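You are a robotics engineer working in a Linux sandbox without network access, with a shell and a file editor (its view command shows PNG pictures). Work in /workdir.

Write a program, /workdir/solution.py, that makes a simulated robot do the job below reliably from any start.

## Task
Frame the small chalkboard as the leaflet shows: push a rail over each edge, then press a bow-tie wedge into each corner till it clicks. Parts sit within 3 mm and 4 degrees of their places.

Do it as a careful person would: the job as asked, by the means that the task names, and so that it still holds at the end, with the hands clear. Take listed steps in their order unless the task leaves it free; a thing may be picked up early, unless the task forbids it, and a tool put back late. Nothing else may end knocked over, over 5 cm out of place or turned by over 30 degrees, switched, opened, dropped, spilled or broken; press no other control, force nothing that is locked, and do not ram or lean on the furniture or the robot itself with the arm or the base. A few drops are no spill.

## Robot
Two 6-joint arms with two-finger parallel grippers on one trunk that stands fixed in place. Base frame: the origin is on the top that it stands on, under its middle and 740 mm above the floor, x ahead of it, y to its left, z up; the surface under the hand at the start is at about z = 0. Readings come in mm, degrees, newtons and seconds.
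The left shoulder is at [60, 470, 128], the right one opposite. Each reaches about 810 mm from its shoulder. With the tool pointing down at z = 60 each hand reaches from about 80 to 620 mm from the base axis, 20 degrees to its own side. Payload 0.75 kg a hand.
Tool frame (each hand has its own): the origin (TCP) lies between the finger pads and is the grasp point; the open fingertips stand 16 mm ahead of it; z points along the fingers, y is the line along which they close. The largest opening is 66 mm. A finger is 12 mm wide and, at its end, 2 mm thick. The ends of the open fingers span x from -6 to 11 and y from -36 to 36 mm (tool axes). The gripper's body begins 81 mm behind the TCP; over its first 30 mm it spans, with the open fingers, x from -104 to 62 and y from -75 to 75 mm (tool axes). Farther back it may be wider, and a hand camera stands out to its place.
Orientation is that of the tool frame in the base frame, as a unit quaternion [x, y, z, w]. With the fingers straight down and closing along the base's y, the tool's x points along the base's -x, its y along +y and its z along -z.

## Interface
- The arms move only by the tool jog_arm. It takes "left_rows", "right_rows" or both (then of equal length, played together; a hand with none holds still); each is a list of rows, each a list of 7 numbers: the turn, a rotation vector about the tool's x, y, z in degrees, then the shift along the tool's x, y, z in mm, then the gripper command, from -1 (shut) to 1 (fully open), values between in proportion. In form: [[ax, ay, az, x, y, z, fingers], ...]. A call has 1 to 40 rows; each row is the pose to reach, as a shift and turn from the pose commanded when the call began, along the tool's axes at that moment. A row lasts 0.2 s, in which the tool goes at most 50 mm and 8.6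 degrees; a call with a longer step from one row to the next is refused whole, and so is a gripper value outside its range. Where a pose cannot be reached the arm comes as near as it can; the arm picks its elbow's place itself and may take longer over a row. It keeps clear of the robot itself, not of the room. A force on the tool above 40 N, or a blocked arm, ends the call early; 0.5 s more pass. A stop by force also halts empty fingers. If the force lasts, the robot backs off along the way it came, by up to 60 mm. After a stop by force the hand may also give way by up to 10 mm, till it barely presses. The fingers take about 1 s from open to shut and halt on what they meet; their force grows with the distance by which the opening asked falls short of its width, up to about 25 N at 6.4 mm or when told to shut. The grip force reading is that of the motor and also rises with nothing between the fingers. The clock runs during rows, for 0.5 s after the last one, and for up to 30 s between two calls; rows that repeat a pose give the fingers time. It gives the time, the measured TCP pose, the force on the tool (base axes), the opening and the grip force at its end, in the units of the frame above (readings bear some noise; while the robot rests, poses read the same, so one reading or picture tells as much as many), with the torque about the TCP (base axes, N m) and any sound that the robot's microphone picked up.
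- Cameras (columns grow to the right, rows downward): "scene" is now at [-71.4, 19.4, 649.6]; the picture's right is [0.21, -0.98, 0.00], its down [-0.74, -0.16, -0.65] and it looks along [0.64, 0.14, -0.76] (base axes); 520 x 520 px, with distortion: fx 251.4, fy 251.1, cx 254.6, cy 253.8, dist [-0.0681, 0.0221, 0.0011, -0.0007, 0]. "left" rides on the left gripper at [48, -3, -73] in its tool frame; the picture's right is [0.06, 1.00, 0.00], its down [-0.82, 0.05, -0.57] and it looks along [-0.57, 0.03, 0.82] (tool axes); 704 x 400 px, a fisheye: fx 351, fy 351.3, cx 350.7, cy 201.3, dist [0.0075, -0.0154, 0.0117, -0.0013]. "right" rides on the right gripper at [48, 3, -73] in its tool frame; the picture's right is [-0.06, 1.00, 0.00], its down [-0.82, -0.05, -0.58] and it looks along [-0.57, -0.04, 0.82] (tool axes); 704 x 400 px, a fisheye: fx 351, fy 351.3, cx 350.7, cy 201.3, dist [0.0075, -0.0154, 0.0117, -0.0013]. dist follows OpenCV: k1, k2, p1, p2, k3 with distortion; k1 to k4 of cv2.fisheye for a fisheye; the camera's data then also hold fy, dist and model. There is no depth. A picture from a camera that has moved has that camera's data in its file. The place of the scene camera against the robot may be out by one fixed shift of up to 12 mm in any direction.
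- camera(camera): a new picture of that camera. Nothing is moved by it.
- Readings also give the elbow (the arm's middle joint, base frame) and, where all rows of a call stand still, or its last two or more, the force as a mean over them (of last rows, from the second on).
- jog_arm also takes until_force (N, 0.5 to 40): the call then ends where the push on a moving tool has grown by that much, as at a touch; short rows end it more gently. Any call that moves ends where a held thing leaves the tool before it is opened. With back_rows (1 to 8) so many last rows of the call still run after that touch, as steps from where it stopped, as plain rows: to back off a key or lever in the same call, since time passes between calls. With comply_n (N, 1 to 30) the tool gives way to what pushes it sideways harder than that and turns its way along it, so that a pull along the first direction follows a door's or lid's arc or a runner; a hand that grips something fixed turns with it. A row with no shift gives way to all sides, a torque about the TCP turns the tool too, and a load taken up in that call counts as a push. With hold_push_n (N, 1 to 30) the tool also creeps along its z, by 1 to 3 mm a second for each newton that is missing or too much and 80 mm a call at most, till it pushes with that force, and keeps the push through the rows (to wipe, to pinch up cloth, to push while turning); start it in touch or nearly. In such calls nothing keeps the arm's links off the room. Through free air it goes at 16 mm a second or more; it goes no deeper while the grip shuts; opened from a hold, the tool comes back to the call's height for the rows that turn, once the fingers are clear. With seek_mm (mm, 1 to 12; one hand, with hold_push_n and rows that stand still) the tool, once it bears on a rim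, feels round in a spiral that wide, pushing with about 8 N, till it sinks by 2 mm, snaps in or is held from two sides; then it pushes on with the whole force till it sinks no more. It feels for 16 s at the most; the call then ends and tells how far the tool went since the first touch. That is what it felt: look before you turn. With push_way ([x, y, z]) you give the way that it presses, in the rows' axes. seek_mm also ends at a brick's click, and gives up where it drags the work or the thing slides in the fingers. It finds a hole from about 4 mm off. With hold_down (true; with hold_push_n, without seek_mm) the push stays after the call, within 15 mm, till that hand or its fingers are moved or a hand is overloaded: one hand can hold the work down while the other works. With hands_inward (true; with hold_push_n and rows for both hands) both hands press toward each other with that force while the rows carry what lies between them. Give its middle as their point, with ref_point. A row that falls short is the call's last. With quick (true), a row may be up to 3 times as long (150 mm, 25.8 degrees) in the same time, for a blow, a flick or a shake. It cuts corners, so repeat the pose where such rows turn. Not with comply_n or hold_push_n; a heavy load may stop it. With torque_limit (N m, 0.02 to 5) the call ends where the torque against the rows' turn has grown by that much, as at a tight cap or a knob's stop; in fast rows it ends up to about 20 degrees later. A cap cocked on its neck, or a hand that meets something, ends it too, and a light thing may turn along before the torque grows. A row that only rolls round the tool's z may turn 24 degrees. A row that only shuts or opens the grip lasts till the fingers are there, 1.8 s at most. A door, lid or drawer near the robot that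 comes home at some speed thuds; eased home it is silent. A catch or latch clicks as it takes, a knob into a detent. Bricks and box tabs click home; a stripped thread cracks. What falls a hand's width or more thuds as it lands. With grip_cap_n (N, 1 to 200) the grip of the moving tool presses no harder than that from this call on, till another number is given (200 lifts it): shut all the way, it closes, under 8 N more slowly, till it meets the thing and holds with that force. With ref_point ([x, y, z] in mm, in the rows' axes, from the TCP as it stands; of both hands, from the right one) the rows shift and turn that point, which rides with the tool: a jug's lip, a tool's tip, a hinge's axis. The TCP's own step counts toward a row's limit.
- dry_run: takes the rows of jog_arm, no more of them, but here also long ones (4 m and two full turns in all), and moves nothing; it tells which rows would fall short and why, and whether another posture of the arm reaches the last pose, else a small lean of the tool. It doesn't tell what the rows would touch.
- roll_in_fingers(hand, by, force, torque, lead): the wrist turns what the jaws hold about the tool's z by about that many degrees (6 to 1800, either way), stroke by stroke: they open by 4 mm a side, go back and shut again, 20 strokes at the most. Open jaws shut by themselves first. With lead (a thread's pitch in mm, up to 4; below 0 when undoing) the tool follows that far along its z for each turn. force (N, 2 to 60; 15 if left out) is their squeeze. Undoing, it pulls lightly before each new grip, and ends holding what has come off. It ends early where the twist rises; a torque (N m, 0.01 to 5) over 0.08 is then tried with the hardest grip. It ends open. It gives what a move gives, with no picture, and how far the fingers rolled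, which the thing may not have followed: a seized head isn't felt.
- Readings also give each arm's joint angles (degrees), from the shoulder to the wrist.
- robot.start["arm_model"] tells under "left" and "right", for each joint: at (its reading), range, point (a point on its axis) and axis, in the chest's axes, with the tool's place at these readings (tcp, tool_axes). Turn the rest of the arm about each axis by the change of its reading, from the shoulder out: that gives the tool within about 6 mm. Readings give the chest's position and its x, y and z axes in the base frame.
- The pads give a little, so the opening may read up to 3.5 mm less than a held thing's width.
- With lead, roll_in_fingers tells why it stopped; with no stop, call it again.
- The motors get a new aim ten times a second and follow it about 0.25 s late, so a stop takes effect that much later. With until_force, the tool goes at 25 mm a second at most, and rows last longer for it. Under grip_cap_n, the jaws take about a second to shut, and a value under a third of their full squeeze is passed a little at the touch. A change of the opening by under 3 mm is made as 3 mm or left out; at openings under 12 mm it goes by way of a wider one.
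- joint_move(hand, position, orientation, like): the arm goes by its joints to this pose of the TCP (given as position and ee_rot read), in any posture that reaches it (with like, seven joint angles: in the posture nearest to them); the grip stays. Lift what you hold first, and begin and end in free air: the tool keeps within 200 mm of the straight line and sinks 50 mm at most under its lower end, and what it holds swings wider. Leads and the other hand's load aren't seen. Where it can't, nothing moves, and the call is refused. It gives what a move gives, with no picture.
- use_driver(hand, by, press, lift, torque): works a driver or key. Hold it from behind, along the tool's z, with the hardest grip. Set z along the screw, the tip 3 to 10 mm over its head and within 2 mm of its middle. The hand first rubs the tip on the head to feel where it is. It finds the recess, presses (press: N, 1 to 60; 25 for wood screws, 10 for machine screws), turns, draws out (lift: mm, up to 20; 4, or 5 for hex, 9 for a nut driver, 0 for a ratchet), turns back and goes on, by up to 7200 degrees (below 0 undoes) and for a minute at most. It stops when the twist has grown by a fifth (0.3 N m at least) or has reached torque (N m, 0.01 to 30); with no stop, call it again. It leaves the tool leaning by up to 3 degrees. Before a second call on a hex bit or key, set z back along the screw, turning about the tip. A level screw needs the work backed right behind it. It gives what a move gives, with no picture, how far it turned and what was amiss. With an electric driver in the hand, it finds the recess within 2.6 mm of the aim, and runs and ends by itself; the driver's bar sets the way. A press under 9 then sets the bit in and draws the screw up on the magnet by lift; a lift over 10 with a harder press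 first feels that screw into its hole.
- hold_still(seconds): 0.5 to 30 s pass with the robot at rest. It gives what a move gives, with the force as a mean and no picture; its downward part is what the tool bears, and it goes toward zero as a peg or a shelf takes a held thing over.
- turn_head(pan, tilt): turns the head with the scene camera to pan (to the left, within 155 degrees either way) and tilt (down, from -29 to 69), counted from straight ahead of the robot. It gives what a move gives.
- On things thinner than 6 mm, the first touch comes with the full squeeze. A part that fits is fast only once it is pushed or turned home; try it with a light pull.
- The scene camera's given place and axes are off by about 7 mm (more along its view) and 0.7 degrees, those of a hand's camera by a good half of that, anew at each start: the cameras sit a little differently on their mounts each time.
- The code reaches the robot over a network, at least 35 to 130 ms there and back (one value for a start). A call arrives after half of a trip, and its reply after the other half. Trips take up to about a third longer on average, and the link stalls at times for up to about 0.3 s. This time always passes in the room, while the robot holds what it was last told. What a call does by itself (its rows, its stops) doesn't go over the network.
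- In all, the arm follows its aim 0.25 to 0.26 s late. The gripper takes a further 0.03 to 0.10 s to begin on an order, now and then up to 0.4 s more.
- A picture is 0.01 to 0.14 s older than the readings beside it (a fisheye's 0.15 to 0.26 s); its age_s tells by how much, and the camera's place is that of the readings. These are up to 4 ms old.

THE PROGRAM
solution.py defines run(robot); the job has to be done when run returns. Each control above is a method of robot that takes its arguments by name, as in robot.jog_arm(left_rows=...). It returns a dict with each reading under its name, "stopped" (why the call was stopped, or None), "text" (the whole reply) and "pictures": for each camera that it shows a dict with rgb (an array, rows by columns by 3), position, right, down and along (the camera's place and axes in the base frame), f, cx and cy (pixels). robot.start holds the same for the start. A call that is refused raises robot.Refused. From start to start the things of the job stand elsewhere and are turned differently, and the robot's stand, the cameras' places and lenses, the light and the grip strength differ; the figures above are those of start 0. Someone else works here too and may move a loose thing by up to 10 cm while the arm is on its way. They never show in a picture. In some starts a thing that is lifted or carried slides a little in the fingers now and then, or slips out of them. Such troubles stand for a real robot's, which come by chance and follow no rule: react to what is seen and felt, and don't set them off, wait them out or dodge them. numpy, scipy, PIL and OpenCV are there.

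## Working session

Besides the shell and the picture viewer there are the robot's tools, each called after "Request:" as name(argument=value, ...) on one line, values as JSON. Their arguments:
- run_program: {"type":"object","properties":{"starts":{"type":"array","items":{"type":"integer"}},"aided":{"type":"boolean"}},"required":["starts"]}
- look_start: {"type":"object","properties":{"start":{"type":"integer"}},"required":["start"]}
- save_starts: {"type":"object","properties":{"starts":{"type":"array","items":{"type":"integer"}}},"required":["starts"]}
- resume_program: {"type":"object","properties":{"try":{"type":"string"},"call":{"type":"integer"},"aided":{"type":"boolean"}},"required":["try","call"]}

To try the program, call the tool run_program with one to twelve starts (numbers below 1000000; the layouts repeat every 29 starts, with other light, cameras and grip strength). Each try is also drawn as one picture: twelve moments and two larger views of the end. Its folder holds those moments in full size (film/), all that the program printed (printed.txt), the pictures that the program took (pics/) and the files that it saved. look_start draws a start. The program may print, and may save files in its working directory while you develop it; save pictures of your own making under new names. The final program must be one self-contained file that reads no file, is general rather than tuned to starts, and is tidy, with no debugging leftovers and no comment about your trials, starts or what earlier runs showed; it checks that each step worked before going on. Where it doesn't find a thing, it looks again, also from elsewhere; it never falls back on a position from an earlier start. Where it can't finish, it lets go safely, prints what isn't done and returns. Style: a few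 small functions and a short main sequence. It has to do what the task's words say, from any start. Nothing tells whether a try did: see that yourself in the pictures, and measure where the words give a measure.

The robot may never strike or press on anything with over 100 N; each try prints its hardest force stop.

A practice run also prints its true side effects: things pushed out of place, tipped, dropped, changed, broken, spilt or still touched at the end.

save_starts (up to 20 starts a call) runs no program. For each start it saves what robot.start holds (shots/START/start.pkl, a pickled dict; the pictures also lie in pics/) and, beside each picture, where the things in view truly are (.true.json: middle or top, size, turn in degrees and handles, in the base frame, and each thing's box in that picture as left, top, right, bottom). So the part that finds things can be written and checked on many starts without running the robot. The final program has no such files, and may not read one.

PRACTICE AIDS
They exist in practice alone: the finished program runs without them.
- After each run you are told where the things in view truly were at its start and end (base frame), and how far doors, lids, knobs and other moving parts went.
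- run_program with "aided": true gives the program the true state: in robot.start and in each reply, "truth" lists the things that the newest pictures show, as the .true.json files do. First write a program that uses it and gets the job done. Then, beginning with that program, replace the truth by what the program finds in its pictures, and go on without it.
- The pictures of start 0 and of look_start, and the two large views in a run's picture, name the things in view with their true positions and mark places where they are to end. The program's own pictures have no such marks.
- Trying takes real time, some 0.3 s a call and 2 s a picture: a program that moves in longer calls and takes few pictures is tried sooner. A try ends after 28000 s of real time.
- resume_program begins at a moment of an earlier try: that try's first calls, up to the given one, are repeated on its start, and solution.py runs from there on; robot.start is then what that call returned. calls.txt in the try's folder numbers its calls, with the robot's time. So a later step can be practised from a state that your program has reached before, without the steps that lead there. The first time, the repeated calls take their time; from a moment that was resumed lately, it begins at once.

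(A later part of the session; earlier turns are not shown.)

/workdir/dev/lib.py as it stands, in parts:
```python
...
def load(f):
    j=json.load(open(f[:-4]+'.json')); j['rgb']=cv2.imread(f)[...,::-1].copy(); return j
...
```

```bash
cd /workdir; cat src/f_*.py src/i_*.py src/j_*.py
```

```text
# ---------------------------------------------------------------- finding the parts

def tool_axes(yaw, lean):
    """Fingers down and leaning away from the camera's side, which faces the direction yaw."""
    return rz(yaw) @ ry(-lean) @ DOWN


def view(arm, target, yaw, lean, distance):
    """A picture of a point from some distance, or None if the arm cannot get there."""
    R = tool_axes(yaw, lean)
    p = target - R @ (distance * ry(-22) @ UP + arm.mount[0])
    if arm.effort(p, R) < 10 and arm.can_reach(p, R):
        arm.travel(p, R)
        return arm.picture()


def facing(arm, point):
    return bearing(point - arm.base)


def calibrate(arm):
    """Finds the arm's errors from its fingertips and from several views of the board."""
    world, good = arm.world, 0
    arm.open_to(66)
    if not arm.find_fingers([world.robot.start['pictures'][arm.name], arm.picture().data]):
        raise Trouble(f'the {arm.name} camera does not show the fingers')
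    if arm is world.left:
        views = [(0, 0, 270), (-50, 0, 230), (-110, 0, 230), (-160, 0, 240), (-60, 15, 230), (50, -10, 230)]
    else:
        ahead = facing(arm, world.board.pose)
        views = [(ahead, 30, 380), (ahead - 28, 25, 330), (ahead + 28, 25, 330), (ahead, 10, 300)]
    for yaw, lean, distance in views:
        picture = view(arm, on_mat(world.board.pose, 10), yaw, lean, distance)
        if picture:
            _, pose = next(search(picture, BOARD, world.board.pose, 80, cell=3))
            good += arm.measure(picture, 24, offset=(pose - world.board.pose)[:2])
    if good < 2:
        raise Trouble(f'the {arm.name} camera does not find the board')
    arm.calibrated = True


def use(arm):
    """Gets an arm ready for work, with the other one out of its way."""
    (arm.world.right if arm is arm.world.left else arm.world.left).park()
    if not arm.calibrated:
        calibrate(arm)
    return arm


def find_board(world):
    world.right.park()
    world.left.park()
    for pan, tilt in HEAD_VIEWS:
        picture = world.head.picture(pan, tilt)
        score, pose = next(search(picture, BOARD, np.array([330, 150]), 400, cell=3))
        if score > 0.55:
            world.board = Part(world, BOARD, [*pose[:2], wrap(pose[2], 90)])
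            world.head.measure(picture, 4)
            world.room = Room(picture, [world.board])
            use(world.left)
            return
    raise Trouble('the board was not found')


def pictures_of_mat(world):
    """Pictures from the head and then, for as long as more are asked for, from the hands."""
    for pan, tilt in HEAD_VIEWS:
        yield world.head.picture(pan, tilt)
    for arm, x, y in [(world.left, 350, 100), (world.left, 450, 400), (world.left, 250, 350), (world.left, 320, 600),
                      (world.left, 170, 100), (world.right, 250, -180), (world.right, 470, -170)]:
        target = np.array([x, y, 0.0])
        yield view(use(arm), target, facing(arm, target), 0, 300)


def follow_board(world, picture):
    """Notices if the board has been moved; its rails then count as loose."""
    before = world.board.pose
    score, pose = next(search(picture, BOARD, before, 130, cell=3))
    pose[2] = before[2] + wrap(pose[2] - before[2], 90)
    if score > 0.55 and misfit(world.board, pose) > 12 + 3 * len(world.rails):
        world.board.put(pose, 6)
        world.rails = {}
        world.head.measure(picture, 4)
        raise Trouble('the board has been moved')


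def survey(world):
    """Finds all the loose parts anew."""
    world.right.park()
    world.left.park()
    pictures = filter(None, pictures_of_mat(world))
    overview = next(pictures)
    follow_board(world, overview)
    earlier = world.loose()
    world.parts = [part for part in world.parts if part not in earlier]
    for picture in itertools.chain([overview], pictures):
        for shape, least in (RAIL, 0.55), (WEDGE, 0.15):
            missing = 4 - sum(part.shape is shape for part in world.parts)
            matches = search(picture, shape, np.array([330, 170]), 520, world.parts, cell=3)
            for _, pose in itertools.islice(itertools.takewhile(lambda m: m[0] > least, matches), missing):
                same = [part for part in earlier if part.shape is shape and norm((part.pose - pose)[:2]) < 8]
                if same:
                    world.parts.append(same[0])
                else:
                    Part(world, shape, pose)
        if picture is overview:
            world.room = Room(picture, world.parts)
        if len(world.parts) == 9:
            return
    raise Trouble('not all parts were found')


def look(arm, part):
    """Measures a part from close by; tells whether it lies as it was thought to."""
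    world, picture, before = arm.world, arm.picture(), part.pose
    if not arm.measure(picture, 10, part):
        spin = 12 if part.shape is RAIL else 90
        score, pose = next(search(picture, part.shape, before, 24, world.others(part),
                                  (before[2] - spin, before[2] + spin + 1), 1.5))
        for along in (0, -10, 10):
            part.put(shifted(pose, along, 0), 3)
            if score > 0 and arm.measure(picture, 10, part):
                break
        else:
            part.put(before, 3)
            world.rails = {edge: rail for edge, rail in world.rails.items() if rail is not part}
            if part.missed:
                world.stray = part
            part.missed = True
            raise Trouble('a part is not where it was')
    part.missed = False
    if part is world.stray:
        world.stray = None
    return norm((part.pose - before)[:2]) < 8 and abs(wrap(part.pose[2] - before[2])) < 12


# ---------------------------------------------------------------- the job

EDGES = (270, 0, 90, 180)
HEAD_VIEWS = [(0, 55), (25, 55), (-25, 55), (0, 42)]
STANDOFF = 14
OVER_BOARD = 7.5
RAIL_TOP, SOCKET_FLOOR, WEDGE_TOP, CHAMFER = 22, 13, 27, 1.4


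def steer(world, rail, along, goal):
    """Grips a rail above the board's level, that far from its middle, and slides it to the pose goal()."""
    arm = use(world.left)
    hold = best_hold(arm, RAIL, rail.pose, [along, 0, OVER_BOARD])
    rail.put(rail.pose, 1.5)
    go_over(arm, rail, hold)
    grasp(arm, *tool_pose(rail.pose, hold, 0), WIDTH[RAIL])
    load, beyond = Load(arm, rail, rz(rail.pose[2]), on_mat(rail.pose)), [-2, 1, 4]
    for _ in range(6):
        world.allow_shift(0.4)
        rail.put(load.pose(), 0.7)
        seen = arm.measure(arm.picture(), 6, rail)
        load = Load(arm, rail, rz(rail.pose[2]), on_mat(rail.pose))
        if not seen or misfit(rail, goal()) < 0.7:
            break
        if misfit(rail, goal()) < 4.5:
            arm.nudge(load.t, wrap(goal() - rail.pose))
        elif beyond:
            arm.move(tool_pose(shifted(goal(), 0, beyond.pop(0)), load.hold(), -0.5), step=2, until_force=20)
            # Gripping anew takes the arm's weight off the rail.
            arm.ease()
            arm.open_to(OPENING[RAIL])
            clasp(arm, WIDTH[RAIL])
    rail.put(load.pose(), 0.7)
    world.allow_shift(0.5)
    arm.ease()
    arm.open_to(OPENING[RAIL])
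    lift(arm)
    look(arm, rail)


def lay_rail(world, edge):
    """Lays a rail before an edge of the board, unless one is there already."""
    survey(world)
    place = world.home(edge, STANDOFF)
    for rail in world.loose(RAIL):
        if misfit(rail, world.home(edge, STANDOFF / 2)) < STANDOFF:
            return rail
    in_the_way = [part for part in world.loose() if covered(part.points(), RAIL, place, 18).any()]
    rail = min(world.loose(RAIL), key=lambda part: (part not in in_the_way, part.pose[1]))
    for part in in_the_way:
        if part is not rail:
            fetch(world, part, [], 0, [])
    arm, _ = fetch(world, rail, [place], 0, [world.left, world.right])
    world.allow_shift(1)
    arm.measure(carry(arm, place, 0), 10)
    set_down(arm, *tool_pose(world.home(edge, STANDOFF), arm.load.hold(), 0))
    look(arm, rail)
    return rail


def fit_rail(world, edge):
    if edge not in world.rails:
        world.rails[edge] = lay_rail(world, edge)
    steer(world, world.rails[edge], 0, lambda: world.home(edge))
    if misfit(world.rails[edge], world.home(edge)) > 3:
        raise Trouble('a rail did not go over its edge')


def trued(world, corner):
    """The poses in which the two rails of a corner would meet. A rail that has a wedge can only pivot."""
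    nominal = shifted(world.home(corner), 90, 2)
    offs = np.array([relative(pocket, nominal)[:2] for pocket in world.pockets(corner)])
    wedged = [(corner + side) % 360 in world.wedges for side in (-90, 90)]
    target = [offs[k, k] if wedged[k] else min(offs[:, k], key=abs) for k in (0, 1)]
    (_, y), (x, _) = target - offs
    one, other = world.meeting(corner)
    moved = rz(nominal[2]) @ [*target, 0]
    return (shifted(one.pose, 0, y / 2, np.degrees(y / 180)) if wedged[0] else world.home(corner) + moved,
            shifted(other.pose, 0, -x / 2, np.degrees(x / 180)) if wedged[1] else world.home(corner + 90) + moved)


def mismatch(world, corner):
    """How badly the two halves of a socket fit each other; a wedge goes in easily up to 1."""
    gap, step, _ = relative(*world.pockets(corner))
    return max(abs(gap) / 1.8, abs(step) / 0.95)


def close_corner(world, corner):
    """Looks at a socket from close by, and moves its rails till the halves meet."""
    arm, rails = use(world.left), world.meeting(corner)
    for _ in range(4):
        socket = world.socket(corner)
        arm.travel(*hover(*tool_pose(socket, best_hold(arm, WEDGE, socket, RAIL_TOP * UP), 0)))
        arm.open_to(OPENING[WEDGE])
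        seen = arm.measure_socket(arm.picture(), corner)
        world.centre_board()
        if seen and mismatch(world, corner) < 1:
            return
        if seen:
            k = np.argmax([misfit(rail, goal) for rail, goal in zip(rails, trued(world, corner))])
            steer(world, rails[k], -58 if k else 58, lambda: trued(world, corner)[k])
        else:
            for rail in rails:
                go_over(arm, rail, best_hold(arm, RAIL, rail.pose, OVER_BOARD * UP))


def sink(arm, point, target):
    """Lowers a point of the hand gently through a target in a socket; tells how far below that it got."""
    def below():
        return target[2] - arm.place(point)[2]

    stirs = 4
    arm.line_up(point, target, 0.35)
    for _ in arm.bow(0.2, 30):
        if below() < -6.5:
            arm.line_up(point, target, 0.45)
        if stirs and arm.force[2] > 5 and -2.5 < below() < 1.8:
            arm.stir()
            stirs -= 1
        if below() > 1.8 or arm.force[2] > (10 if stirs else 5):
            break
    arm.poise()
    return below()


def insert(arm, corner, goal):
    """Sets the wedge in the hand into a socket."""
    world, load = arm.world, arm.load
    for aim in 0, 0, 0.8, -0.8, 0:
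        if not arm.measure_socket(carry(arm, goal, RAIL_TOP), corner) or mismatch(world, corner) > 2:
            raise Trouble('the rails do not meet in a corner')
        socket = world.socket(corner)
        goal = shifted(socket, 0, aim, 180 * (abs(wrap(goal[2] - socket[2])) > 90))
        arm.reach(*tool_pose(goal, load.hold(), RAIL_TOP + 10), within=3)
        if sink(arm, load.t, on_mat(goal, RAIL_TOP - CHAMFER)) > 1:
            return release(arm, SOCKET_FLOOR)
        load.rocking = 4
        lift(arm)
    raise Trouble('a wedge does not go into its socket')


def press(world, corner):
    """Presses a wedge down with a fingertip on each half, harder and harder; tells whether it has clicked."""
    arm, wedge = use(world.left), world.wedges[corner]
    hold = best_hold(arm, WEDGE, wedge.pose, wedge.z * UP)
    go_over(arm, wedge, hold)
    socket, R = world.socket(corner), tool_pose(wedge.pose, hold, 0)[1]
    # Under load the fingertips creep away from the shoulder.
    top = on_mat(socket, WEDGE_TOP) - 0.7 * rz(facing(arm, socket))[:, 0]
    lowest = TIP - [np.clip(30 * R[2, 0], -5, 5), 0, 0]
    arm.open_to(13)
    arm.reach(top + 9 * UP - R @ lowest, R, within=3)
    arm.line_up(lowest, top, 0.8)
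    for _ in arm.bow(0.3, 40):
        if 8 < arm.force[2] < 20 and arm.place(lowest)[2] > WEDGE_TOP + 0.7:
            arm.stir()
        if world.clicks >= len(world.wedges):
            break
    arm.ease()
    lift(arm)
    world.allow_shift(1)
    wedge.put(wedge.pose, 1)
    return world.clicks >= len(world.wedges)


def fit_wedge(world, corner):
    for edge in EDGES:
        wedged = edge in world.wedges or (edge - 90) % 360 in world.wedges
        if edge not in world.rails or not wedged and misfit(world.rails[edge], world.home(edge)) > 7:
            fit_rail(world, edge)
    if corner not in world.wedges:
        close_corner(world, corner)
        survey(world)
        socket = world.socket(corner)
        wedge = min(world.loose(WEDGE), key=lambda part: norm(part.pose[:2] - [330, 330]))
        arm, goal = fetch(world, wedge, [socket, socket + [0, 0, 180]], RAIL_TOP - 6, [world.left])
        insert(arm, corner, goal)
        world.wedges[corner] = wedge
    if not (press(world, corner) or press(world, corner)):
        world.stray = world.wedges[corner]
        raise Trouble('a wedge did not click')


def let_go(arm):
    """Puts back what the hand still holds and takes the hand away."""
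    if arm.load:
        with contextlib.suppress(Trouble):
            if arm.holding:
                lift(arm)
                p, R = arm.load.taken_at
                p = p + (arm.load.origin - R @ arm.load.t - p) * UP
                arm.travel(*hover(p, R))
                set_down(arm, p, R)
    if arm.load:
        arm.load.part.put(arm.load.pose(), 5)
        arm.load = None
    if arm.width < 40:
        arm.open_to(arm.width + 5)
    arm.park()


def attempt(world, step, *arguments):
    """Does a step; after trouble it lets go, finds what went astray and begins the step again."""
    for tries_left in range(7, -1, -1):
        try:
            if world.stray:
                recover(world)
            return step(world, *arguments)
        except Trouble:
            let_go(world.right)
            let_go(world.left)
            if not tries_left:
                raise


def run(robot):
    world = World(robot)
    steps = [('find the board', find_board)]
    steps += [(f'push on rail {k + 1}', fit_rail, edge) for k, edge in enumerate(EDGES)]
    steps += [(f'press in wedge {k + 1}', fit_wedge, corner) for k, corner in enumerate(EDGES)]
    try:
        while steps:
            attempt(world, *steps[0][1:])
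            steps.pop(0)
        world.left.park()
        print('The chalkboard is framed.')
    except (Trouble, robot.Refused) as trouble:
        print(f'Gave up: {trouble}. Not done: ' + ', '.join(step[0] for step in steps))
```

```bash
cd /workdir; cat src/h_*.py; cat dev/lib.py dev/hooks.py dev/go.py dev/go1.py; ls runs/048_start15 runs/048_start16 runs/048_start21
```

```text
# ---------------------------------------------------------------- parts that have fallen

def cover(shape, R, t, grid, views):
    """How much of its own colour, less all else, a shape with its middle at t covers in some views of the mat."""
    corners, cell, total = (shape.pieces - shape.middle) @ R.T + t, grid[0, 1, 0] - grid[0, 0, 0], 0
    for eye, colour in views:
        shadows = (eye + (corners - eye) * eye[2] / (eye[2] - corners[..., 2:]))[..., :2]
        mask = np.zeros(colour.shape, np.uint8)
        for shadow in np.int32((shadows - grid[0, 0]) * 16 / cell):
            cv2.fillConvexPoly(mask, cv2.convexHull(shadow), 1, shift=4)
        total += cv2.mean(colour, mask)[0] * cv2.countNonZero(mask) * cell**2
    return total / len(views)


def match_freely(shape, pictures, centre):
    """The axes and middle of a shape that may lie any way up near centre, or None."""
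    size, rng = norm(shape.pieces).max(), np.random.default_rng(0)
    grid = grid_around(centre, 110, 2)
    blobs = {z: np.mean([cv2.blur(np.nan_to_num(picture.from_above(shape.material, grid, z)), (7, 7))
                         for picture in pictures], 0) for z in (8, 16, 24, 32)}
    z = max(blobs, key=lambda z: blobs[z].max())
    t = on_mat(grid.reshape(-1, 2)[blobs[z].argmax()], z)
    grid = grid_around(t, 2 * size + 25, 0.4 + size / 100)
    views = [(picture.p, np.nan_to_num(picture.from_above(shape.material, grid, 0) - 0.5)) for picture in pictures]
    rests = [np.eye(3), rx(90), ry(90)] if shape is WEDGE else [np.eye(3)]
    guesses = [(0, rz(yaw) @ rest, t) for rest in rests for yaw in range(0, 180 if shape is WEDGE else 360, 30)]
    for keep, steps, spread in (6, 120, 1), (3, 300, 0.5), (1, 600, 0.2):
        for k, (best, R, t) in enumerate(guesses):
            for _ in range(steps):
                step = spread * rng.standard_cauchy(6).clip(-6, 6) * (rng.random(6) < 0.4)
                guess = R @ turn(step[:3] * [6, 100 / size, 100 / size]), t + R @ (step[3:] * [size / 10, 1.5, 1.5])
                score = cover(shape, *guess, grid, views)
                if score > best and guess[1][2] < 45:
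                    best, (R, t) = score, guess
            guesses[k] = best, R, t
        guesses = sorted(guesses, key=lambda guess: -guess[0])[:keep]
    score, R, t = guesses[0]
    return (R, t) if score > 0.2 * cv2.contourArea(np.float32(shape.footprint)) else None


def stud_seen(pictures, t, normal):
    """Above zero if the wedge's face with this normal is seen to bear the brass stud, below zero if not."""
    votes = 0
    for picture in pictures:
        if normal @ (picture.p - t) > 0.3 * norm(picture.p - t):
            spot = t + 7 * normal + (np.dstack([grid_around((0, 0), 3, 0.5), np.zeros((13, 13))])) @ picture.R.T
            wood = np.nan_to_num(sample(picture.maps['wood'], picture.pixels((spot - picture.p) @ picture.R)))
            votes += 1 if wood.mean() > 0.05 else -1
    return votes


def locate(arm, part):
    """Looks from three sides for a part that has fallen near its last place; gives its axes and origin, or None."""
    world, target, pictures = arm.world, on_mat(part.pose, 15), []
    arm.open_to(66)
    for lean, side in itertools.product((8, 28), (0, 100, -100, 50, -50, 150, -150)):
        picture = view(arm, target, facing(arm, target) + side, lean, 210 if part.shape is WEDGE else 280)
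        if picture:
            arm.measure(picture, 16)
            picture.p, picture.R = arm.camera()
            for other in world.parts:
                if other.shape is part.shape:
                    picture.hide((other.points() - picture.p) @ picture.R, 2)
            pictures.append(picture)
        if len(pictures) == 3:
            break
    found = len(pictures) > 1 and match_freely(part.shape, pictures, target)
    if found:
        R, t = found
        if part.shape is WEDGE and stud_seen(pictures, t, -R[:, 2]) > stud_seen(pictures, t, R[:, 2]):
            R = R @ rx(180)
        return R, t - R @ part.shape.middle


def grips(shape, R, origin):
    """Tool poses and widths for taking a part by its middle, however it lies."""
    widths = {1: 36, 2: 22} if shape is RAIL else {0: 28, 1: 13}
    for (axis, width), sign, lean in itertools.product(widths.items(), (1, -1), (0, 16, -16, 32, -32)):
        across = sign * R[:, axis]
        if abs(across[2]) < 0.65:
            M = rz(bearing(across) - 90) @ rx(np.degrees(np.arcsin(across[2]))) @ tool_axes(0, lean)
            yield origin + R @ shape.middle - M @ (TIP - 2.5 * UP), M, width


def puts(arm, part, t, M, spots):
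    """The best few (cost, tool pose) for laying a part down that is held at (t, M) in its own frame."""
    tilts = [about(angle) for about in (rx, ry) for angle in range(-180, 180, 5)]
    tilt = max((tilt for tilt in tilts if (tilt @ M)[2, 2] < -0.82), key=lambda tilt: tilt[2, 2])
    hold = tilt @ t - (part.shape.points @ tilt.T)[:, 2].min() * UP, tilt @ M
    left_over, options = np.degrees(np.arccos(tilt[2, 2])), []
    for spot in spots:
        put = tool_pose(spot, hold, 0)
        radial = abs(np.sin(np.radians(bearing(put[1][:, 1]) - facing(arm, spot))))
        options.append((arm.effort(*put) + 0.5 * left_over + 5 * radial * (left_over > 45), put))
    return sorted(options, key=lambda option: option[0])[:3]


def lay_flat(arm, part, axes, origin):
    """Takes a part that lies askew to a free spot, and rights it as far as the wrist can."""
    spots = list(itertools.islice(free_spots(arm.world, part), 48))
    options = [(cost + strain(arm, p, R, width + 9, arm.world.parts) + 3 * (width < 20), p, R, width, put)
               for p, R, width in grips(part.shape, axes, origin)
               for cost, put in puts(arm, part, axes.T @ (p - origin), axes.T @ R, spots)]
    for cost, p, R, width, put in sorted(options, key=lambda option: option[0]):
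        if cost < 150 and arm.can_reach(p, R) and arm.can_reach(*put):
            arm.travel(*hover(p, R))
            arm.open_to(width + 11)
            grasp(arm, p, R, width)
            take(arm, part, axes, origin)
            arm.travel(*hover(*put))
            return set_down(arm, *put)
    raise Trouble('a fallen part is out of reach')


def recover(world):
    """Finds the part that is astray and lays it flat on the mat, unless it sits in a socket."""
    part = world.stray
    world.wedges = {corner: wedge for corner, wedge in world.wedges.items() if wedge is not part}
    for _ in range(6):
        world.parts, part.z = world.others(part), 0.0
        world.allow_shift(2)
        for arm in [world.left, world.right][::1 if part.pose[1] > -30 else -1]:
            found = locate(use(arm), part)
            if found:
                break
        else:
            world.stray = None
            return
        axes, origin = found
        pose = np.append((origin + axes @ part.shape.middle)[:2], bearing(axes[:, 0]))
        sockets = [c for c in world.rails if len(world.rails) == 4 and norm((pose - world.socket(c))[:2]) < 3.5]
        # A part with nothing to lean on cannot lie at a slant.
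        alone = not part.missed and all(other.distance(part.points(pose)).min() > 5 for other in world.parts)
        if axes[2, 2] > 0.8 if alone else axes[2, 2] > 0.975 and origin[2] < (RAIL_TOP - 2 if sockets else 3.5):
            part.put(pose, 3)
            part.z, world.stray = SOCKET_FLOOR * bool(sockets), None
            world.wedges.update({corner: part for corner in sockets})
            return
        lay_flat(arm, part, axes, origin)
    raise Trouble('a fallen part could not be laid flat')


import glob,json,pickle,os,sys
import os
for f in sorted(glob.glob('/workdir/src/[a-y]_*.py')): exec(compile(open(f).read(),f,'exec'))
np.set_printoptions(precision=2,suppress=True,linewidth=200)
SH=dict(B=BOARD,R=RAIL,W=WEDGE)
def load(f):
    j=json.load(open(f[:-4]+'.json')); j['rgb']=cv2.imread(f)[...,::-1].copy(); return j
class FakeRobot:
    def __init__(s,start): s.start=start
def overlay(picture,things,sc=1,gamma=.7,base=None):
    im=np.uint8(255*(picture.data['rgb'][...,::-1]/255.)**gamma) if base is None else cv2.cvtColor(np.uint8(255*np.nan_to_num(picture.maps[base]).clip(0,1)),cv2.COLOR_GRAY2BGR)
    im=cv2.resize(im,None,fx=sc,fy=sc,interpolation=cv2.INTER_CUBIC)
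    for k,(shape,R,t) in enumerate(things):
        i=shape.outline(-R.T@t)
        for other,M,o in things[:k]+things[k+1:]: i&=~other.hides((shape.points@R.T+t-o)@M,-o@M)
        for u in picture.pixels(shape.points[i]@R.T+t):
            if np.isfinite(u).all() and abs(u).max()<2000: cv2.circle(im,np.int32(((u+.5)*sc-.5)*16),12,(0,0,255),-1,cv2.LINE_AA,4)
    m=cv2.resize(np.uint8(np.isnan(picture.maps['mat'])),None,fx=sc,fy=sc,interpolation=cv2.INTER_NEAREST); im[m>0,0]=np.minimum(im[m>0,0].astype(int)+70,255)
    return im
def seen(arm,parts,jit=np.zeros(6)):
    p,R=arm.camera(); p,R=p+jit[:3],turn(jit[3:])@R
    return [(a.shape,R.T@rz(a.pose[2]),R.T@(on_mat(a.pose,a.z)-p)) for a in parts]+([arm.load.seen()] if arm.load else [])
_fit=fit
def fit(*a):
    global LAST
    LAST=_fit(*a); return LAST
def rundir(run): return sorted(glob.glob('/workdir/runs/%03d_start%s'%(int(str(run).split('/')[0]),(str(run)+'/*').split('/')[1])))[0]
def getlog(run):
    L=pickle.load(open(rundir(run)+'/log.pkl','rb'))
    for l in L:
        if 'data' in l: l['data']['rgb']=cv2.imdecode(l['data']['png'],1)[...,::-1].copy()
    return L
def start(n): return pickle.load(open(f'/workdir/shots/{n}/start.pkl','rb'))
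def mkpart(W,nm,slot,z):
    p=Part.__new__(Part); p.world,p.shape,p.slot,p.z=W,SH[nm],slot,z; return p
def restore(l,after=False):
    """world, arm and picture as they were at a log entry"""
    W=World(FakeRobot(start(0))); A=getattr(W,l['arm']); A.read(l['reply'])
    P=Picture(l['data']); A.mount=A.mount[0],A.reading[1].T@P.R
    W.x=l['x'].copy(); W.cov=np.float64(l['cov']); parts=l['parts']; ld=l['load']; W.jit=np.zeros(6)
    if after and 'x1' in l: W.x=l['x1'][:-6].copy(); parts=l['parts1']; W.jit=l['x1'][-6:]
    if after and 'load1' in l: ld=l['load1']
    W.parts=[mkpart(W,*p) for p in parts]
    W.board=[p for p in W.parts if p.shape is BOARD][0]
    if ld:
        A.load=Load.__new__(Load); A.load.arm,A.load.part,A.load.R,A.load.t=A,mkpart(W,ld[0],None,0),ld[1],ld[2]
    return W,A,A.picture(l['data'])
def unsnap(path):
    import io,zlib
    class U(pickle.Unpickler):
        def persistent_load(s,k): return globals()[k[1]]
    W,n=U(io.BytesIO(zlib.decompress(open(path,'rb').read()))).load(); W.room.free=np.float32(W.room.free); return W

import pickle, time, sys
np.set_printoptions(precision=2,suppress=True,linewidth=200)
LOG=[];MOV=[];TAG=[''];DEPTH=[0];OUT=open('trace.txt','w');WORLD=[None];NCALL=[0]
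def note(*a):
    print(f'{NCALL[0]:3d}','  '*DEPTH[0],*a,file=OUT,flush=True)
_fit=fit
def fit(*a):
    global LAST
    LAST=_fit(*a); return LAST
_picture=Arm.picture
def picture(self,data=None):
    P=_picture(self,data); d=dict(P.data); d['png']=cv2.imencode('.jpg',d.pop('rgb')[...,::-1],[1,97])[1]
    W=self.world; nm={BOARD:'B',RAIL:'R',WEDGE:'W'}
    LOG.append(dict(arm=self.name,data=d,reply={k:v for k,v in self.reply.items() if k not in('pictures','truth','arm_model')},x=W.x.copy(),cov=np.float32(W.cov),cam=(P.p,P.R),tag=TAG[0],call=NCALL[0],
        parts=[(nm[p.shape],p.slot,p.z) for p in W.parts],load=self.load and (nm[self.load.part.shape],self.load.R,self.load.t),after=[])); return P
Arm.picture=picture
def fmt(v):
    if isinstance(v,Part): return {BOARD:'B',RAIL:'R',WEDGE:'W'}[v.shape]+str(v.pose)
    if isinstance(v,Arm): return v.name
    if callable(v): return ''
    if isinstance(v,(World,Picture,Head,Load)): return ''
    if isinstance(v,tuple) and len(v)==2 and np.shape(v[1])==(3,3):
        M=v[1]@DOWN; return f'{v[0]}y{bearing(M[:,0]):.0f}l{np.degrees(np.arcsin(M[2,0])):.0f}s{np.degrees(np.arcsin(M[2,1])):.0f}'
    if np.shape(v) == (3,3) if isinstance(v,np.ndarray) else False:
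        M=v@DOWN; return f'y{bearing(M[:,0]):.0f}l{np.degrees(np.arcsin(M[2,0])):.0f}s{np.degrees(np.arcsin(M[2,1])):.0f}'
    if isinstance(v,(list,tuple)): return '('+' '.join(map(fmt,v[:4]))+')' if len(v)<9 else f'<{len(v)}>'
    if isinstance(v,float): return f'{v:.2f}'
    return str(v)
def traced(name):
    f=globals().get(name)
    if f is None: return
    def g(*a,**k):
        note(name,*map(fmt,a)); DEPTH[0]+=1; old=TAG[0]; TAG[0]=name; t=time.process_time()
        try: r=f(*a,**k)
        except Exception as e:
            note('!!',name,repr(e)); raise
        finally: DEPTH[0]-=1; TAG[0]=old
        if name=='locate': note(' ->',r and (r[0].round(2).tolist(),r[1]),'%.1fs'%(time.process_time()-t))
        if name in('easiest','look','detours','sink'): note(' ->',fmt(r),'%.1fs'%(time.process_time()-t))
        if name=='survey': note(' ->',*map(fmt,a[0].parts),'%.1fs'%(time.process_time()-t))
        return r
    g.__name__=name; globals()[name]=g
for n in 'calibrate survey look detours easiest grasp carry release set_down fetch steer fit_rail lay_rail fit_wedge insert sink press let_go recover locate lay_flat close_corner draw_out'.split(): traced(n)
_fb=follow_board
def follow_board(world,picture):
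    s,p=next(search(picture,BOARD,world.board.pose,130,cell=3)); d=p-world.board.pose; note('board %.2f'%s,d[:2],'%.1f'%wrap(d[2],90)); _fb(world,picture)
_measure=Eye.measure
def measure(self,picture,reach,part=None,**k):
    r=_measure(self,picture,reach,part,**k); W=self.world; parts=[part or W.board]+W.frame()
    if TAG[0] not in('insert','close_corner') or not r: note('measure',r,np.array(LAST[2:]),fmt(parts[0]),'jit %.2f %.2f'%(norm(LAST[0][-6:-3]),norm(LAST[0][-3:])),*([W.x[self.slot][:8]] if TAG[0]=='calibrate' else []),
       *([relative(W.rails[e].pose,W.home(e)) for e in W.rails] if TAG[0] in('steer','close_corners','insert') or part in W.rails.values() else []))
    if LOG and isinstance(self,Arm):
        LOG[-1]['x1']=LAST[0].copy(); LOG[-1]['parts1']=[({BOARD:'B',RAIL:'R',WEDGE:'W'}[p.shape],p.slot,p.z) for p in dict.fromkeys(parts+W.parts)]
    return r
_ms=Eye.measure_socket
def ms(self,picture,corner):
    r=_ms(self,picture,corner); W=self.world; note('   gaps',*[relative(*W.pockets(c)) for c in EDGES],'share %.2f'%LAST[2]); LOG[-1]['x1']=np.append(W.x,np.zeros(6)); return r
Eye.measure_socket=ms
_move=Arm.move
def move(self,*goals,**k):
    q0=self.q; c0=inverse(self.side,*self.command); _move(self,*goals,**k); r=not self.reply['stopped']; p,R=self.pose()
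    MOV.append(dict(arm=self.name,q0=q0,c0=c0,goals=[self.joints(*g) for g in goals],q=self.q,cmd=inverse(self.side,*self.command),tag=TAG[0],load=bool(self.load),call=NCALL[0],ok=r,F=self.force))
    if TAG[0] in('grasp','steer','set_down','insert','sink','press','fit_wedge') or not r: note('. move',r,'z %.1f'%goals[-1][0][2],'miss',p-goals[-1][0],rotvec(R@goals[-1][1].T),'F',self.force)
    return r
Arm.move=move
SND=[]; _send=Arm.send
def send(self,aims,**k):
    q0,a0=self.q,self.aim
    try: return _send(self,aims,**k)
    finally: SND.append(dict(arm=self.name,call=NCALL[0],q0=q0,a0=a0,aims=np.float32(aims[-6:]),q=self.q,F=self.force,by=sys._getframe(1).f_code.co_name,tag=TAG[0],load=bool(self.load),stopped=bool(self.reply['stopped']),J=self.reply[self.name+'_joint angles']))
Arm.send=send
_lu=Arm.line_up; _bow=Arm.bow; AIMED=[None]
def lateral(self):
    point,target=AIMED[0]; pl=lambda q:(lambda p,R:p+R@point)(*self.pose_at(q)); a=pl(self.q); d=pl(self.q+.1*np.eye(6)[1])-a
    return '[%.1f %.1f %.1f]'%(*(a+d*(target[2]-a[2])/d[2]-target)[:2],a[2])
def lu(self,point,target,within):
    AIMED[0]=point,target; n=NCALL[0]; _lu(self,point,target,within)
    if NCALL[0]>n or within<.4: note('. lined up',NCALL[0]-n,lateral(self))
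def bow(self,*a):
    out=BOWED; out.clear()
    try:
        for _ in _bow(self,*a): out.append('%s F%.0f'%(lateral(self),self.force[2])); yield
    finally: note('. bow',*out[-12:],'n',len(out))
_stir=Arm.stir; BOWED=[]
def stir_(self): _stir(self); BOWED.append('s%s F%.0f'%(lateral(self),self.force[2]))
_ot=Arm.open_to
def ot(self,w):
    _ot(self,w)
    if TAG[0]=='close_corner' and w<12: note('. open',w,self.width,self.reply['left_finger_force'],self.place(TIP))
_nudge=Arm.nudge
def nudge(self,point,shift):
    a=self.place(point); R=self.pose()[1]; _nudge(self,point,shift); note('. nudge',shift,'got',self.place(point)-a,'%.2f'%rotvec(self.pose()[1]@R.T)[2],'lead',(self.aim-self.q)[3:],'F',self.force)
Arm.nudge=nudge; Arm.line_up=lu; Arm.bow=bow; Arm.stir=stir_; Arm.open_to=ot
Eye.measure=measure
_lm=Load.measure
def lm(self,picture):
    try: return _lm(self,picture)
    finally:
        note('load',np.array(LAST[2:]),LAST[0],'w',self.arm.width); LOG[-1]['load1']=(LOG[-1]['load'][0],self.R,self.t)
Load.measure=lm
def extra(r): return [l for l in r['text'].split('\n') if l and not l.startswith(('left_','right_','chest','head','time_s','left joints','right joints','stops so'))]
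class Spy:
    def __init__(s,r): s._r=r; s.start=r.start; s.Refused=r.Refused
    def __getattr__(s,n):
        def g(*a,**k):
            NCALL[0]+=1; r=getattr(s._r,n)(*a,**k)
            if n in('jog_arm','hold_still','joint_move'):
                e=[l[:60] for l in extra(r) if not l.startswith(('stopped','mean','the force'))]
                if e or r['stopped']: note('  #',(r['stopped'] or '')[:90],e)
            return r
        return g
def truth(robot,names=('rail','board','wedge')):
    r=robot.camera(camera='scene')
    note('truth',[(t['name'][-4:],*map(int,t['centre']),int(t['yaw']),t['tilt']) for t in r.get('truth',[]) if t['name'].endswith(names)])
def snapshot(world,name):
    W=world; keep=W.robot; objs=[W,W.left,W.right]
    for o in objs: o.robot=None
    for A in objs[1:]: A.reply={k:v for k,v in A.reply.items() if k not in('pictures','truth','arm_model')}
    def enc(o):
        if isinstance(o,Shape): return ('shape',{BOARD:'BOARD',RAIL:'RAIL',WEDGE:'WEDGE'}[o])
        if isinstance(o,type) and o.__name__ in('World','Arm','Head','Part','Room','Load'): return ('shape',o.__name__)
    class P(pickle.Pickler):
        def persistent_id(s,o): return enc(o)
    import io,zlib
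    free=W.room.free; W.room.free=np.int8(np.clip(free,-100,100).round()); grid=W.room.grid; W.room.grid=grid[:1,:1]
    b=io.BytesIO(); P(b,2).dump((W,NCALL[0])); open(name+'.snap','wb').write(zlib.compress(b.getvalue())); W.room.free=free; W.room.grid=grid
    for o in objs: o.robot=keep
    note('SNAP',name)
def unsnap(robot):
    import io,zlib,base64
    class U(pickle.Unpickler):
        def persistent_load(s,k): return globals()[k[1]]
    W,NCALL[0]=U(io.BytesIO(zlib.decompress(base64.b64decode(SNAP)))).load(); W.room.free=np.float32(W.room.free)
    for o in (W,W.left,W.right): o.robot=robot
    if not W.right.calibrated: robot.start['pictures']=robot._r.camera(camera='right')['pictures']
    for k,v in dict(stray=None,clicks=0).items(): W.__dict__.setdefault(k,v)
    for A in (W.left,W.right): A.__dict__.setdefault('holding',False); A.base=on_mat(SHOULDER*[1,A.side,1])
    for p in W.parts: p.__dict__.setdefault('missed',False)
    if W.step[0]=='g': W.step=('fit_wedge' if len(W.rails)==4 else 'fit_rail',W.step[1])
    return W
_attempt=attempt
def attempt(world,step,*a):
    if step is not find_board: world.step=(step.__name__,*a); snapshot(world,str(NCALL[0]))
    return _attempt(world,step,*a)
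def go_on(robot):
    world=unsnap(robot); steps=[(f,e) for f in('fit_rail','fit_wedge') for e in EDGES]
    for f,e in steps[steps.index(world.step):]: attempt(world,globals()[f],e)
    world.left.park(); print('The chalkboard is framed.')
_run=globals().get('run')
def run(robot):
    try: (globals().get('main') or _run)(Spy(robot))
    finally: pickle.dump(LOG,open('log.pkl','wb')); pickle.dump(MOV,open('mov.pkl','wb')); pickle.dump(SND,open('snd.pkl','wb')); print('cpu',time.process_time(),'calls',NCALL[0],'pics',len(LOG))
main=go_on
def main(robot):
    world=unsnap(robot); attempt(world,globals()[world.step[0]],world.step[1])
runs/048_start15:
146.snap
191.snap
24.snap
70.snap
calls.txt
film
film.png
log.pkl
mov.pkl
pics
printed.txt
snd.pkl
solution.py
trace.txt

runs/048_start16:
167.snap
223.snap
24.snap
271.snap
396.snap
453.snap
70.snap
calls.txt
film
film.png
log.pkl
mov.pkl
pics
printed.txt
snd.pkl
solution.py
trace.txt

runs/048_start21:
133.snap
208.snap
24.snap
256.snap
319.snap
400.snap
479.snap
83.snap
calls.txt
film
film.png
log.pkl
mov.pkl
pics
printed.txt
snd.pkl
solution.py
trace.txt
```

```bash
cd /workdir; sed -n '/191   fit_rail\|191 fit_rail/,/SNAP\|let_go/p' runs/048_start15/trace.txt | cut -c1-260 | head -30; echo; grep -n -A14 '^453' runs/048_start16/trace.txt | cut -c1-260 | head -30; echo; sed -n '/^479/,/^498/p' runs/048_start21/trace.txt | cut -c1-260 | head -50; echo; awk '$1>=343 && $1<=362' runs/048_start26/trace.txt | cut -c1-240; ls shots | tr '\n' ' '
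```

```text
355:453      . move True z 93.1 miss [ 0.36  0.98 -2.33] [ 0.28 -0.02  0.3 ] F [ 1.1 -1.2  0. ]
356:453  SNAP 453
357:453  fit_wedge  90
358:453    close_corner  90
359-457         gaps [ 1.05 -1.7  -0.91] [ 0.15 -0.39  0.69] [ 0.07 -0.75 -0.08] [-1.65 -3.23  0.3 ] share 1.00
360-457    survey 
361-460      board 0.53 [6. 3.] 1.4
362-460     -> B[365.44 128.83  -1.37] R[273.85 127.78 -91.62] R[363.76  36.58  -0.71] R[457.61 127.55  88.59] R[367.4  221.09 178.67] W[273.55  38.93 -46.4 ] W[452.68  36.81  43.79] W[ 300. -226.   96.] W[ 570. -133.   48.] 0.7s
363-460    fetch  W[ 570. -133.   48.] ([457.58 217.29 133.63] [457.58 217.29 313.63]) 16 (left)
364-460      detours  W[ 570. -133.   48.] ([457.58 217.29 133.63] [457.58 217.29 313.63]) 16
365-460       -> () 0.8s
366-460      easiest () W[ 570. -133.   48.] 16
367-460        !! easiest Trouble('a part is out of reach')
368-460      !! fetch Trouble('a part is out of reach')
369-460    !! fit_wedge Trouble('a part is out of reach')
370-460  let_go right
371-460  let_go left
372-461  fit_wedge  90

479      . move True z 93.8 miss [ 0.7  -0.81 -0.32] [-0.04 -0.04 -0.12] F [ 1.4 -1.2 -0.8]
479  SNAP 479
479  fit_wedge  180
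479    close_corner  180
483         gaps [2.14 2.11 1.72] [-1.67  0.25 -0.53] [-0.67 -1.01  0.71] [-1.67 -0.33 -1.9 ] share 1.00
483    survey 
486      board 0.52 [6. 3.] -1.1
486     -> B[312.41 127.95   1.12] R[220.6  125.84 -87.42] R[313.66  35.33   0.85] R[404.78 129.73  91.38] R[ 309.41  220.35 -179.33] W[223.14  38.19 -43.63] W[404.06  39.52  45.89] W[400.29 219.97 135.72] W[ 318. -274.   96.] 0.7s
486    fetch  W[ 318. -274.   96.] ([ 219.    216.57 -133.38] [219.   216.57  46.62]) 16 (left)
486      detours  W[ 318. -274.   96.] ([ 219.    216.57 -133.38] [219.   216.57  46.62]) 16
486       -> <2100> 1.5s
486      easiest <2100> W[ 318. -274.   96.] 16
488       -> (right [-0.  -4.  21.9]y-90l0s0 [230 -44   0]) 0.0s
490      look right W[ 318. -274.   96.]
491        measure True [0.99 0.97] W[ 320.42 -273.21  101.89] jit 0.03 0.00
491       -> True 0.2s
491      grasp right [ 324.33 -272.38   21.9 ] y12l0s0 28
492        . move True z 41.9 miss [1.19 0.76 9.32] [ 0.28 -0.78 -0.28] F [-3.6  0.2 19.1]
493        . move True z 41.9 miss [1.77 1.37 9.75] [ 0.53 -0.98 -0.39] F [-4.7  0.2 23.4]
494          # stopped in row 4 (right hand): the force on the tool passed its limit at 43 N (the reading []
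494        . move False z 41.9 miss [2.15 1.9  9.99] [ 0.68 -1.19 -0.5 ] F [0.  1.5 5.5]
495        . move True z 41.9 miss [ 2.15  1.82 10.11] [ 0.7  -1.3  -0.38] F [-3.6  0.1 14.3]
495        !! grasp Trouble('the right hand does not get where it is to go')
495      !! fetch Trouble('the right hand does not get where it is to go')
495    !! fit_wedge Trouble('the right hand does not get where it is to go')
495  let_go right
497  let_go left
498  fit_wedge  180

343      board 0.49 [6. 0.] 0.2
343     -> B[353.8  123.87  -0.23] R[261.39 125.34 -90.13] R[353.55  31.6   -0.33] R[445.74 123.67  90.03] R[354.55 216.13 179.58] W[198.34 -42.26  -0.31] W[165.78  20.2   -0.68] W[495. 488. 168.] W[180. 428. 156.] 0.6s
343    fetch  W[180. 428. 156.] ([263.37  34.73 -45.23] [263.37  34.73 134.77]) 16 (left)
343      draw_out left W[180. 428. 156.]
345        look left W[180. 428. 156.]
346          measure True [0.81 0.69] W[176.53 434.57 149.65] jit 0.04 0.01
346         -> True 0.2s
346        grasp left [186.98 431.39  20.  ] y-17l-30s0 23
347          . move True z 40.0 miss [-0.38 -0.74  0.04] [-0.11 -0.24 -0.41] F [-1.9  0.8 -0.5]
348          . move True z 20.0 miss [ 0.91 -0.88  0.58] [-0.22 -0.35 -0.1 ] F [ 0.  -0.1  2.8]
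351          # stopped in row 2 (left hand): the force on the tool passed its limit at 40 N (the readings []
351        . move False z 66.5 miss [-16.68   5.26 -43.48] [0.17 0.11 0.07] F [0.2 0.5 3.4]
352        set_down left [304.07 367.78  20.  ] y-23l-30s0
353          . move True z 47.0 miss [-0.69  0.12 -1.2 ] [-0.02  0.15  0.01] F [ 1.8 -0.8 -0.2]
354            # stopped in row 7 (left hand): the force on the tool changed by as much as was asked; the c []
354          . move False z 19.0 miss [-0.76  0.16  3.67] [-0.07  0.17 -0.05] F [-1.2  0.2 -0.7]
354          release left
356        look left W[292.58 373.41 144.1 ]
357          measure True [0.89 0.73] W[294.24 371.86 157.03] jit 0.12 0.05
357         -> False 0.2s
357      easiest <28> W[294.24 371.86 157.03] 16
359       -> (left [ 0.   4.  21.9]y90l0s0 [263.37  34.73 -45.23]) 0.0s
361      look left W[294.24 371.86 157.03]
362        measure True [0.97 0.92] W[294.56 371.57 157.06] jit 0.26 0.08
362       -> True 0.2s
362      grasp left [293.   367.89  21.9 ] y-113l0s0 28
0 1 10 11 12 13 14 15 16 17 18 19 2 20 21 22 23 24 25 26 27 28 3 4 5 6 7 8 9 
```

View /workdir/runs/048_start21/film.png

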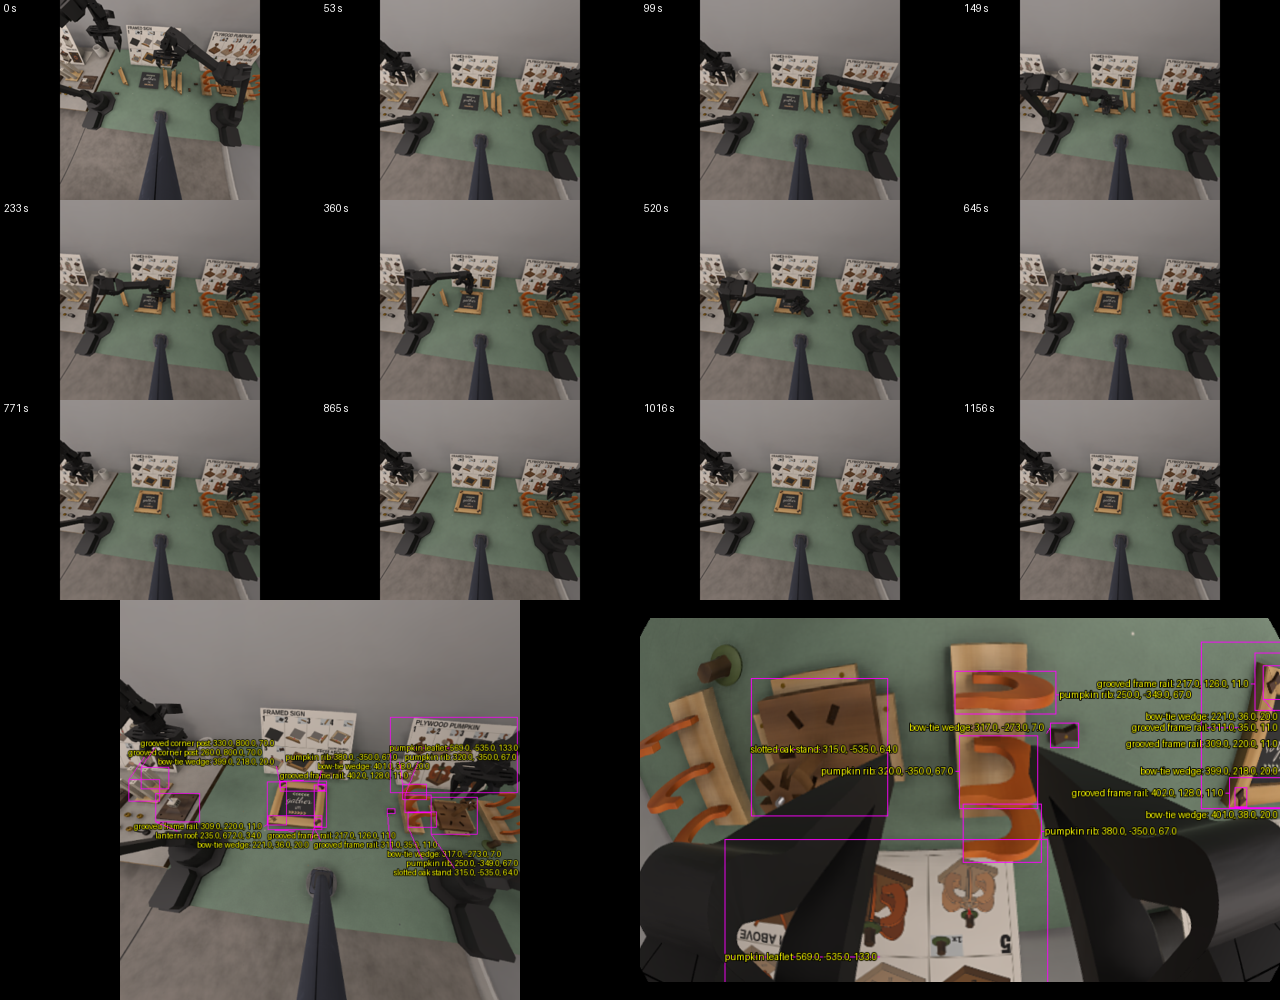

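```bash
cd /workdir; ls shots/21 shots/21/pics; python - <<'E'
import json,glob
j=json.load(open(glob.glob('shots/21/pics/*scene.true.json')[0]))
print(type(j), j if not isinstance(j,(list,dict)) else (list(j)[:3] if isinstance(j,dict) else j[0]))
for t in (j['things'] if isinstance(j,dict) else j): print({k:v for k,v in t.items() if k!='box'})
E
grep -n -A12 'SNAP 191' runs/048_start15/trace.txt | cut -c1-250; awk '$1>=191 && $1<=212' runs/048_start15/trace.txt | cut -c1-200 | tail -8; grep -n '^35[01]' runs/048_start26/calls.txt | cut -c1-600
```

```text
shots/21:
pics
start.pkl

shots/21/pics:
000_left.json
000_left.png
000_left.true.json
000_right.json
000_right.png
000_right.true.json
000_scene.json
000_scene.png
000_scene.true.json
<class 'dict'> ['time_s', 'things']
{'name': 'grooved frame rail', 'centre': [322.0, 368.0, 11.0], 'size': [220.0, 36.0, 22.0], 'yaw': 33.0, 'tilt': 0, 'foot_top_z': [0.0, 22.0]}
{'name': 'grooved frame rail', 'centre': [339.0, -78.0, 11.0], 'size': [220.0, 36.0, 22.0], 'yaw': 1.0, 'tilt': 0, 'foot_top_z': [0.0, 22.0]}
{'name': 'grooved frame rail', 'centre': [310.0, -130.0, 11.0], 'size': [220.0, 36.0, 22.0], 'yaw': 0.0, 'tilt': 0, 'foot_top_z': [0.0, 22.0]}
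{'name': 'grooved frame rail', 'centre': [345.0, -9.0, 11.0], 'size': [220.0, 36.0, 22.0], 'yaw': -171.0, 'tilt': 0, 'foot_top_z': [0.0, 22.0]}
{'name': 'bow-tie wedge', 'centre': [154.0, 371.0, 7.0], 'size': [33.0, 33.0, 14.0], 'yaw': 44.0, 'tilt': 0, 'foot_top_z': [0.0, 14.0]}
{'name': 'bow-tie wedge', 'centre': [349.0, 482.0, 7.0], 'size': [33.0, 33.0, 14.0], 'yaw': -175.0, 'tilt': 0, 'foot_top_z': [0.0, 14.0]}
{'name': 'bow-tie wedge', 'centre': [253.0, -214.0, 7.0], 'size': [33.0, 33.0, 14.0], 'yaw': 136.0, 'tilt': 0, 'foot_top_z': [0.0, 14.0]}
{'name': 'bow-tie wedge', 'centre': [317.0, -273.0, 7.0], 'size': [33.0, 33.0, 14.0], 'yaw': -124.0, 'tilt': 0, 'foot_top_z': [0.0, 14.0]}
{'name': 'small lettered chalkboard', 'centre': [310.0, 125.0, 8.0], 'size': [160.0, 160.0, 4.0], 'yaw': -90.0, 'tilt': 0, 'foot_top_z': [6.0, 10.0]}
{'name': 'frame leaflet', 'centre': [569.0, 125.0, 133.0], 'size': [420.0, 193.0, 265.0], 'yaw': -90.0, 'tilt': 0, 'foot_top_z': [0.0, 265.0]}
{'name': 'pumpkin rib', 'centre': [315.0, -349.0, 67.0], 'size': [76.0, 8.0, 116.0], 'yaw': 90.0, 'tilt': 0, 'foot_top_z': [9.0, 125.0]}
{'name': 'pumpkin rib', 'centre': [250.0, -349.0, 67.0], 'size': [76.0, 8.0, 116.0], 'yaw': 90.0, 'tilt': 0, 'foot_top_z': [9.0, 125.0]}
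{'name': 'pumpkin rib', 'centre': [380.0, -349.0, 67.0], 'size': [76.0, 8.0, 116.0], 'yaw': 90.0, 'tilt': 0, 'foot_top_z': [9.0, 125.0]}
173:191  SNAP 191
174-191  fit_rail  180
175-191    lay_rail  180
176-191      survey 
177-194        board 0.57 [6. 9.] 0.8
178-194       -> B[305.71 174.24  -0.83] R[214.91 176.16 -91.05] R[304.83  82.69  -0.84] R[398.33 173.22  88.99] R[288. 437.   0.] W[198.29 -11.7   -0.41] W[ 456. -124.   96.] W[192. 518. 120.] W[363. 563. 156.] 3.4s
179-194      fetch  R[288. 437.   0.] ([307.25 280.23 179.17]) 0 (left right)
180-194        easiest <14> R[288. 437.   0.] 0
181-212          !! easiest Trouble('a part is out of reach')
182-212        !! fetch Trouble('a part is out of reach')
183-212      !! lay_rail Trouble('a part is out of reach')
184-212    !! fit_rail Trouble('a part is out of reach')
185-212  let_go right
212        !! fetch Trouble('a part is out of reach')
212      !! lay_rail Trouble('a part is out of reach')
212    !! fit_rail Trouble('a part is out of reach')
212  let_go right
212  let_go left
212  fit_rail  180
212    lay_rail  180
212      survey 
350:350 625.4 s jog_arm
351:351 626.3 s jog_arm
```

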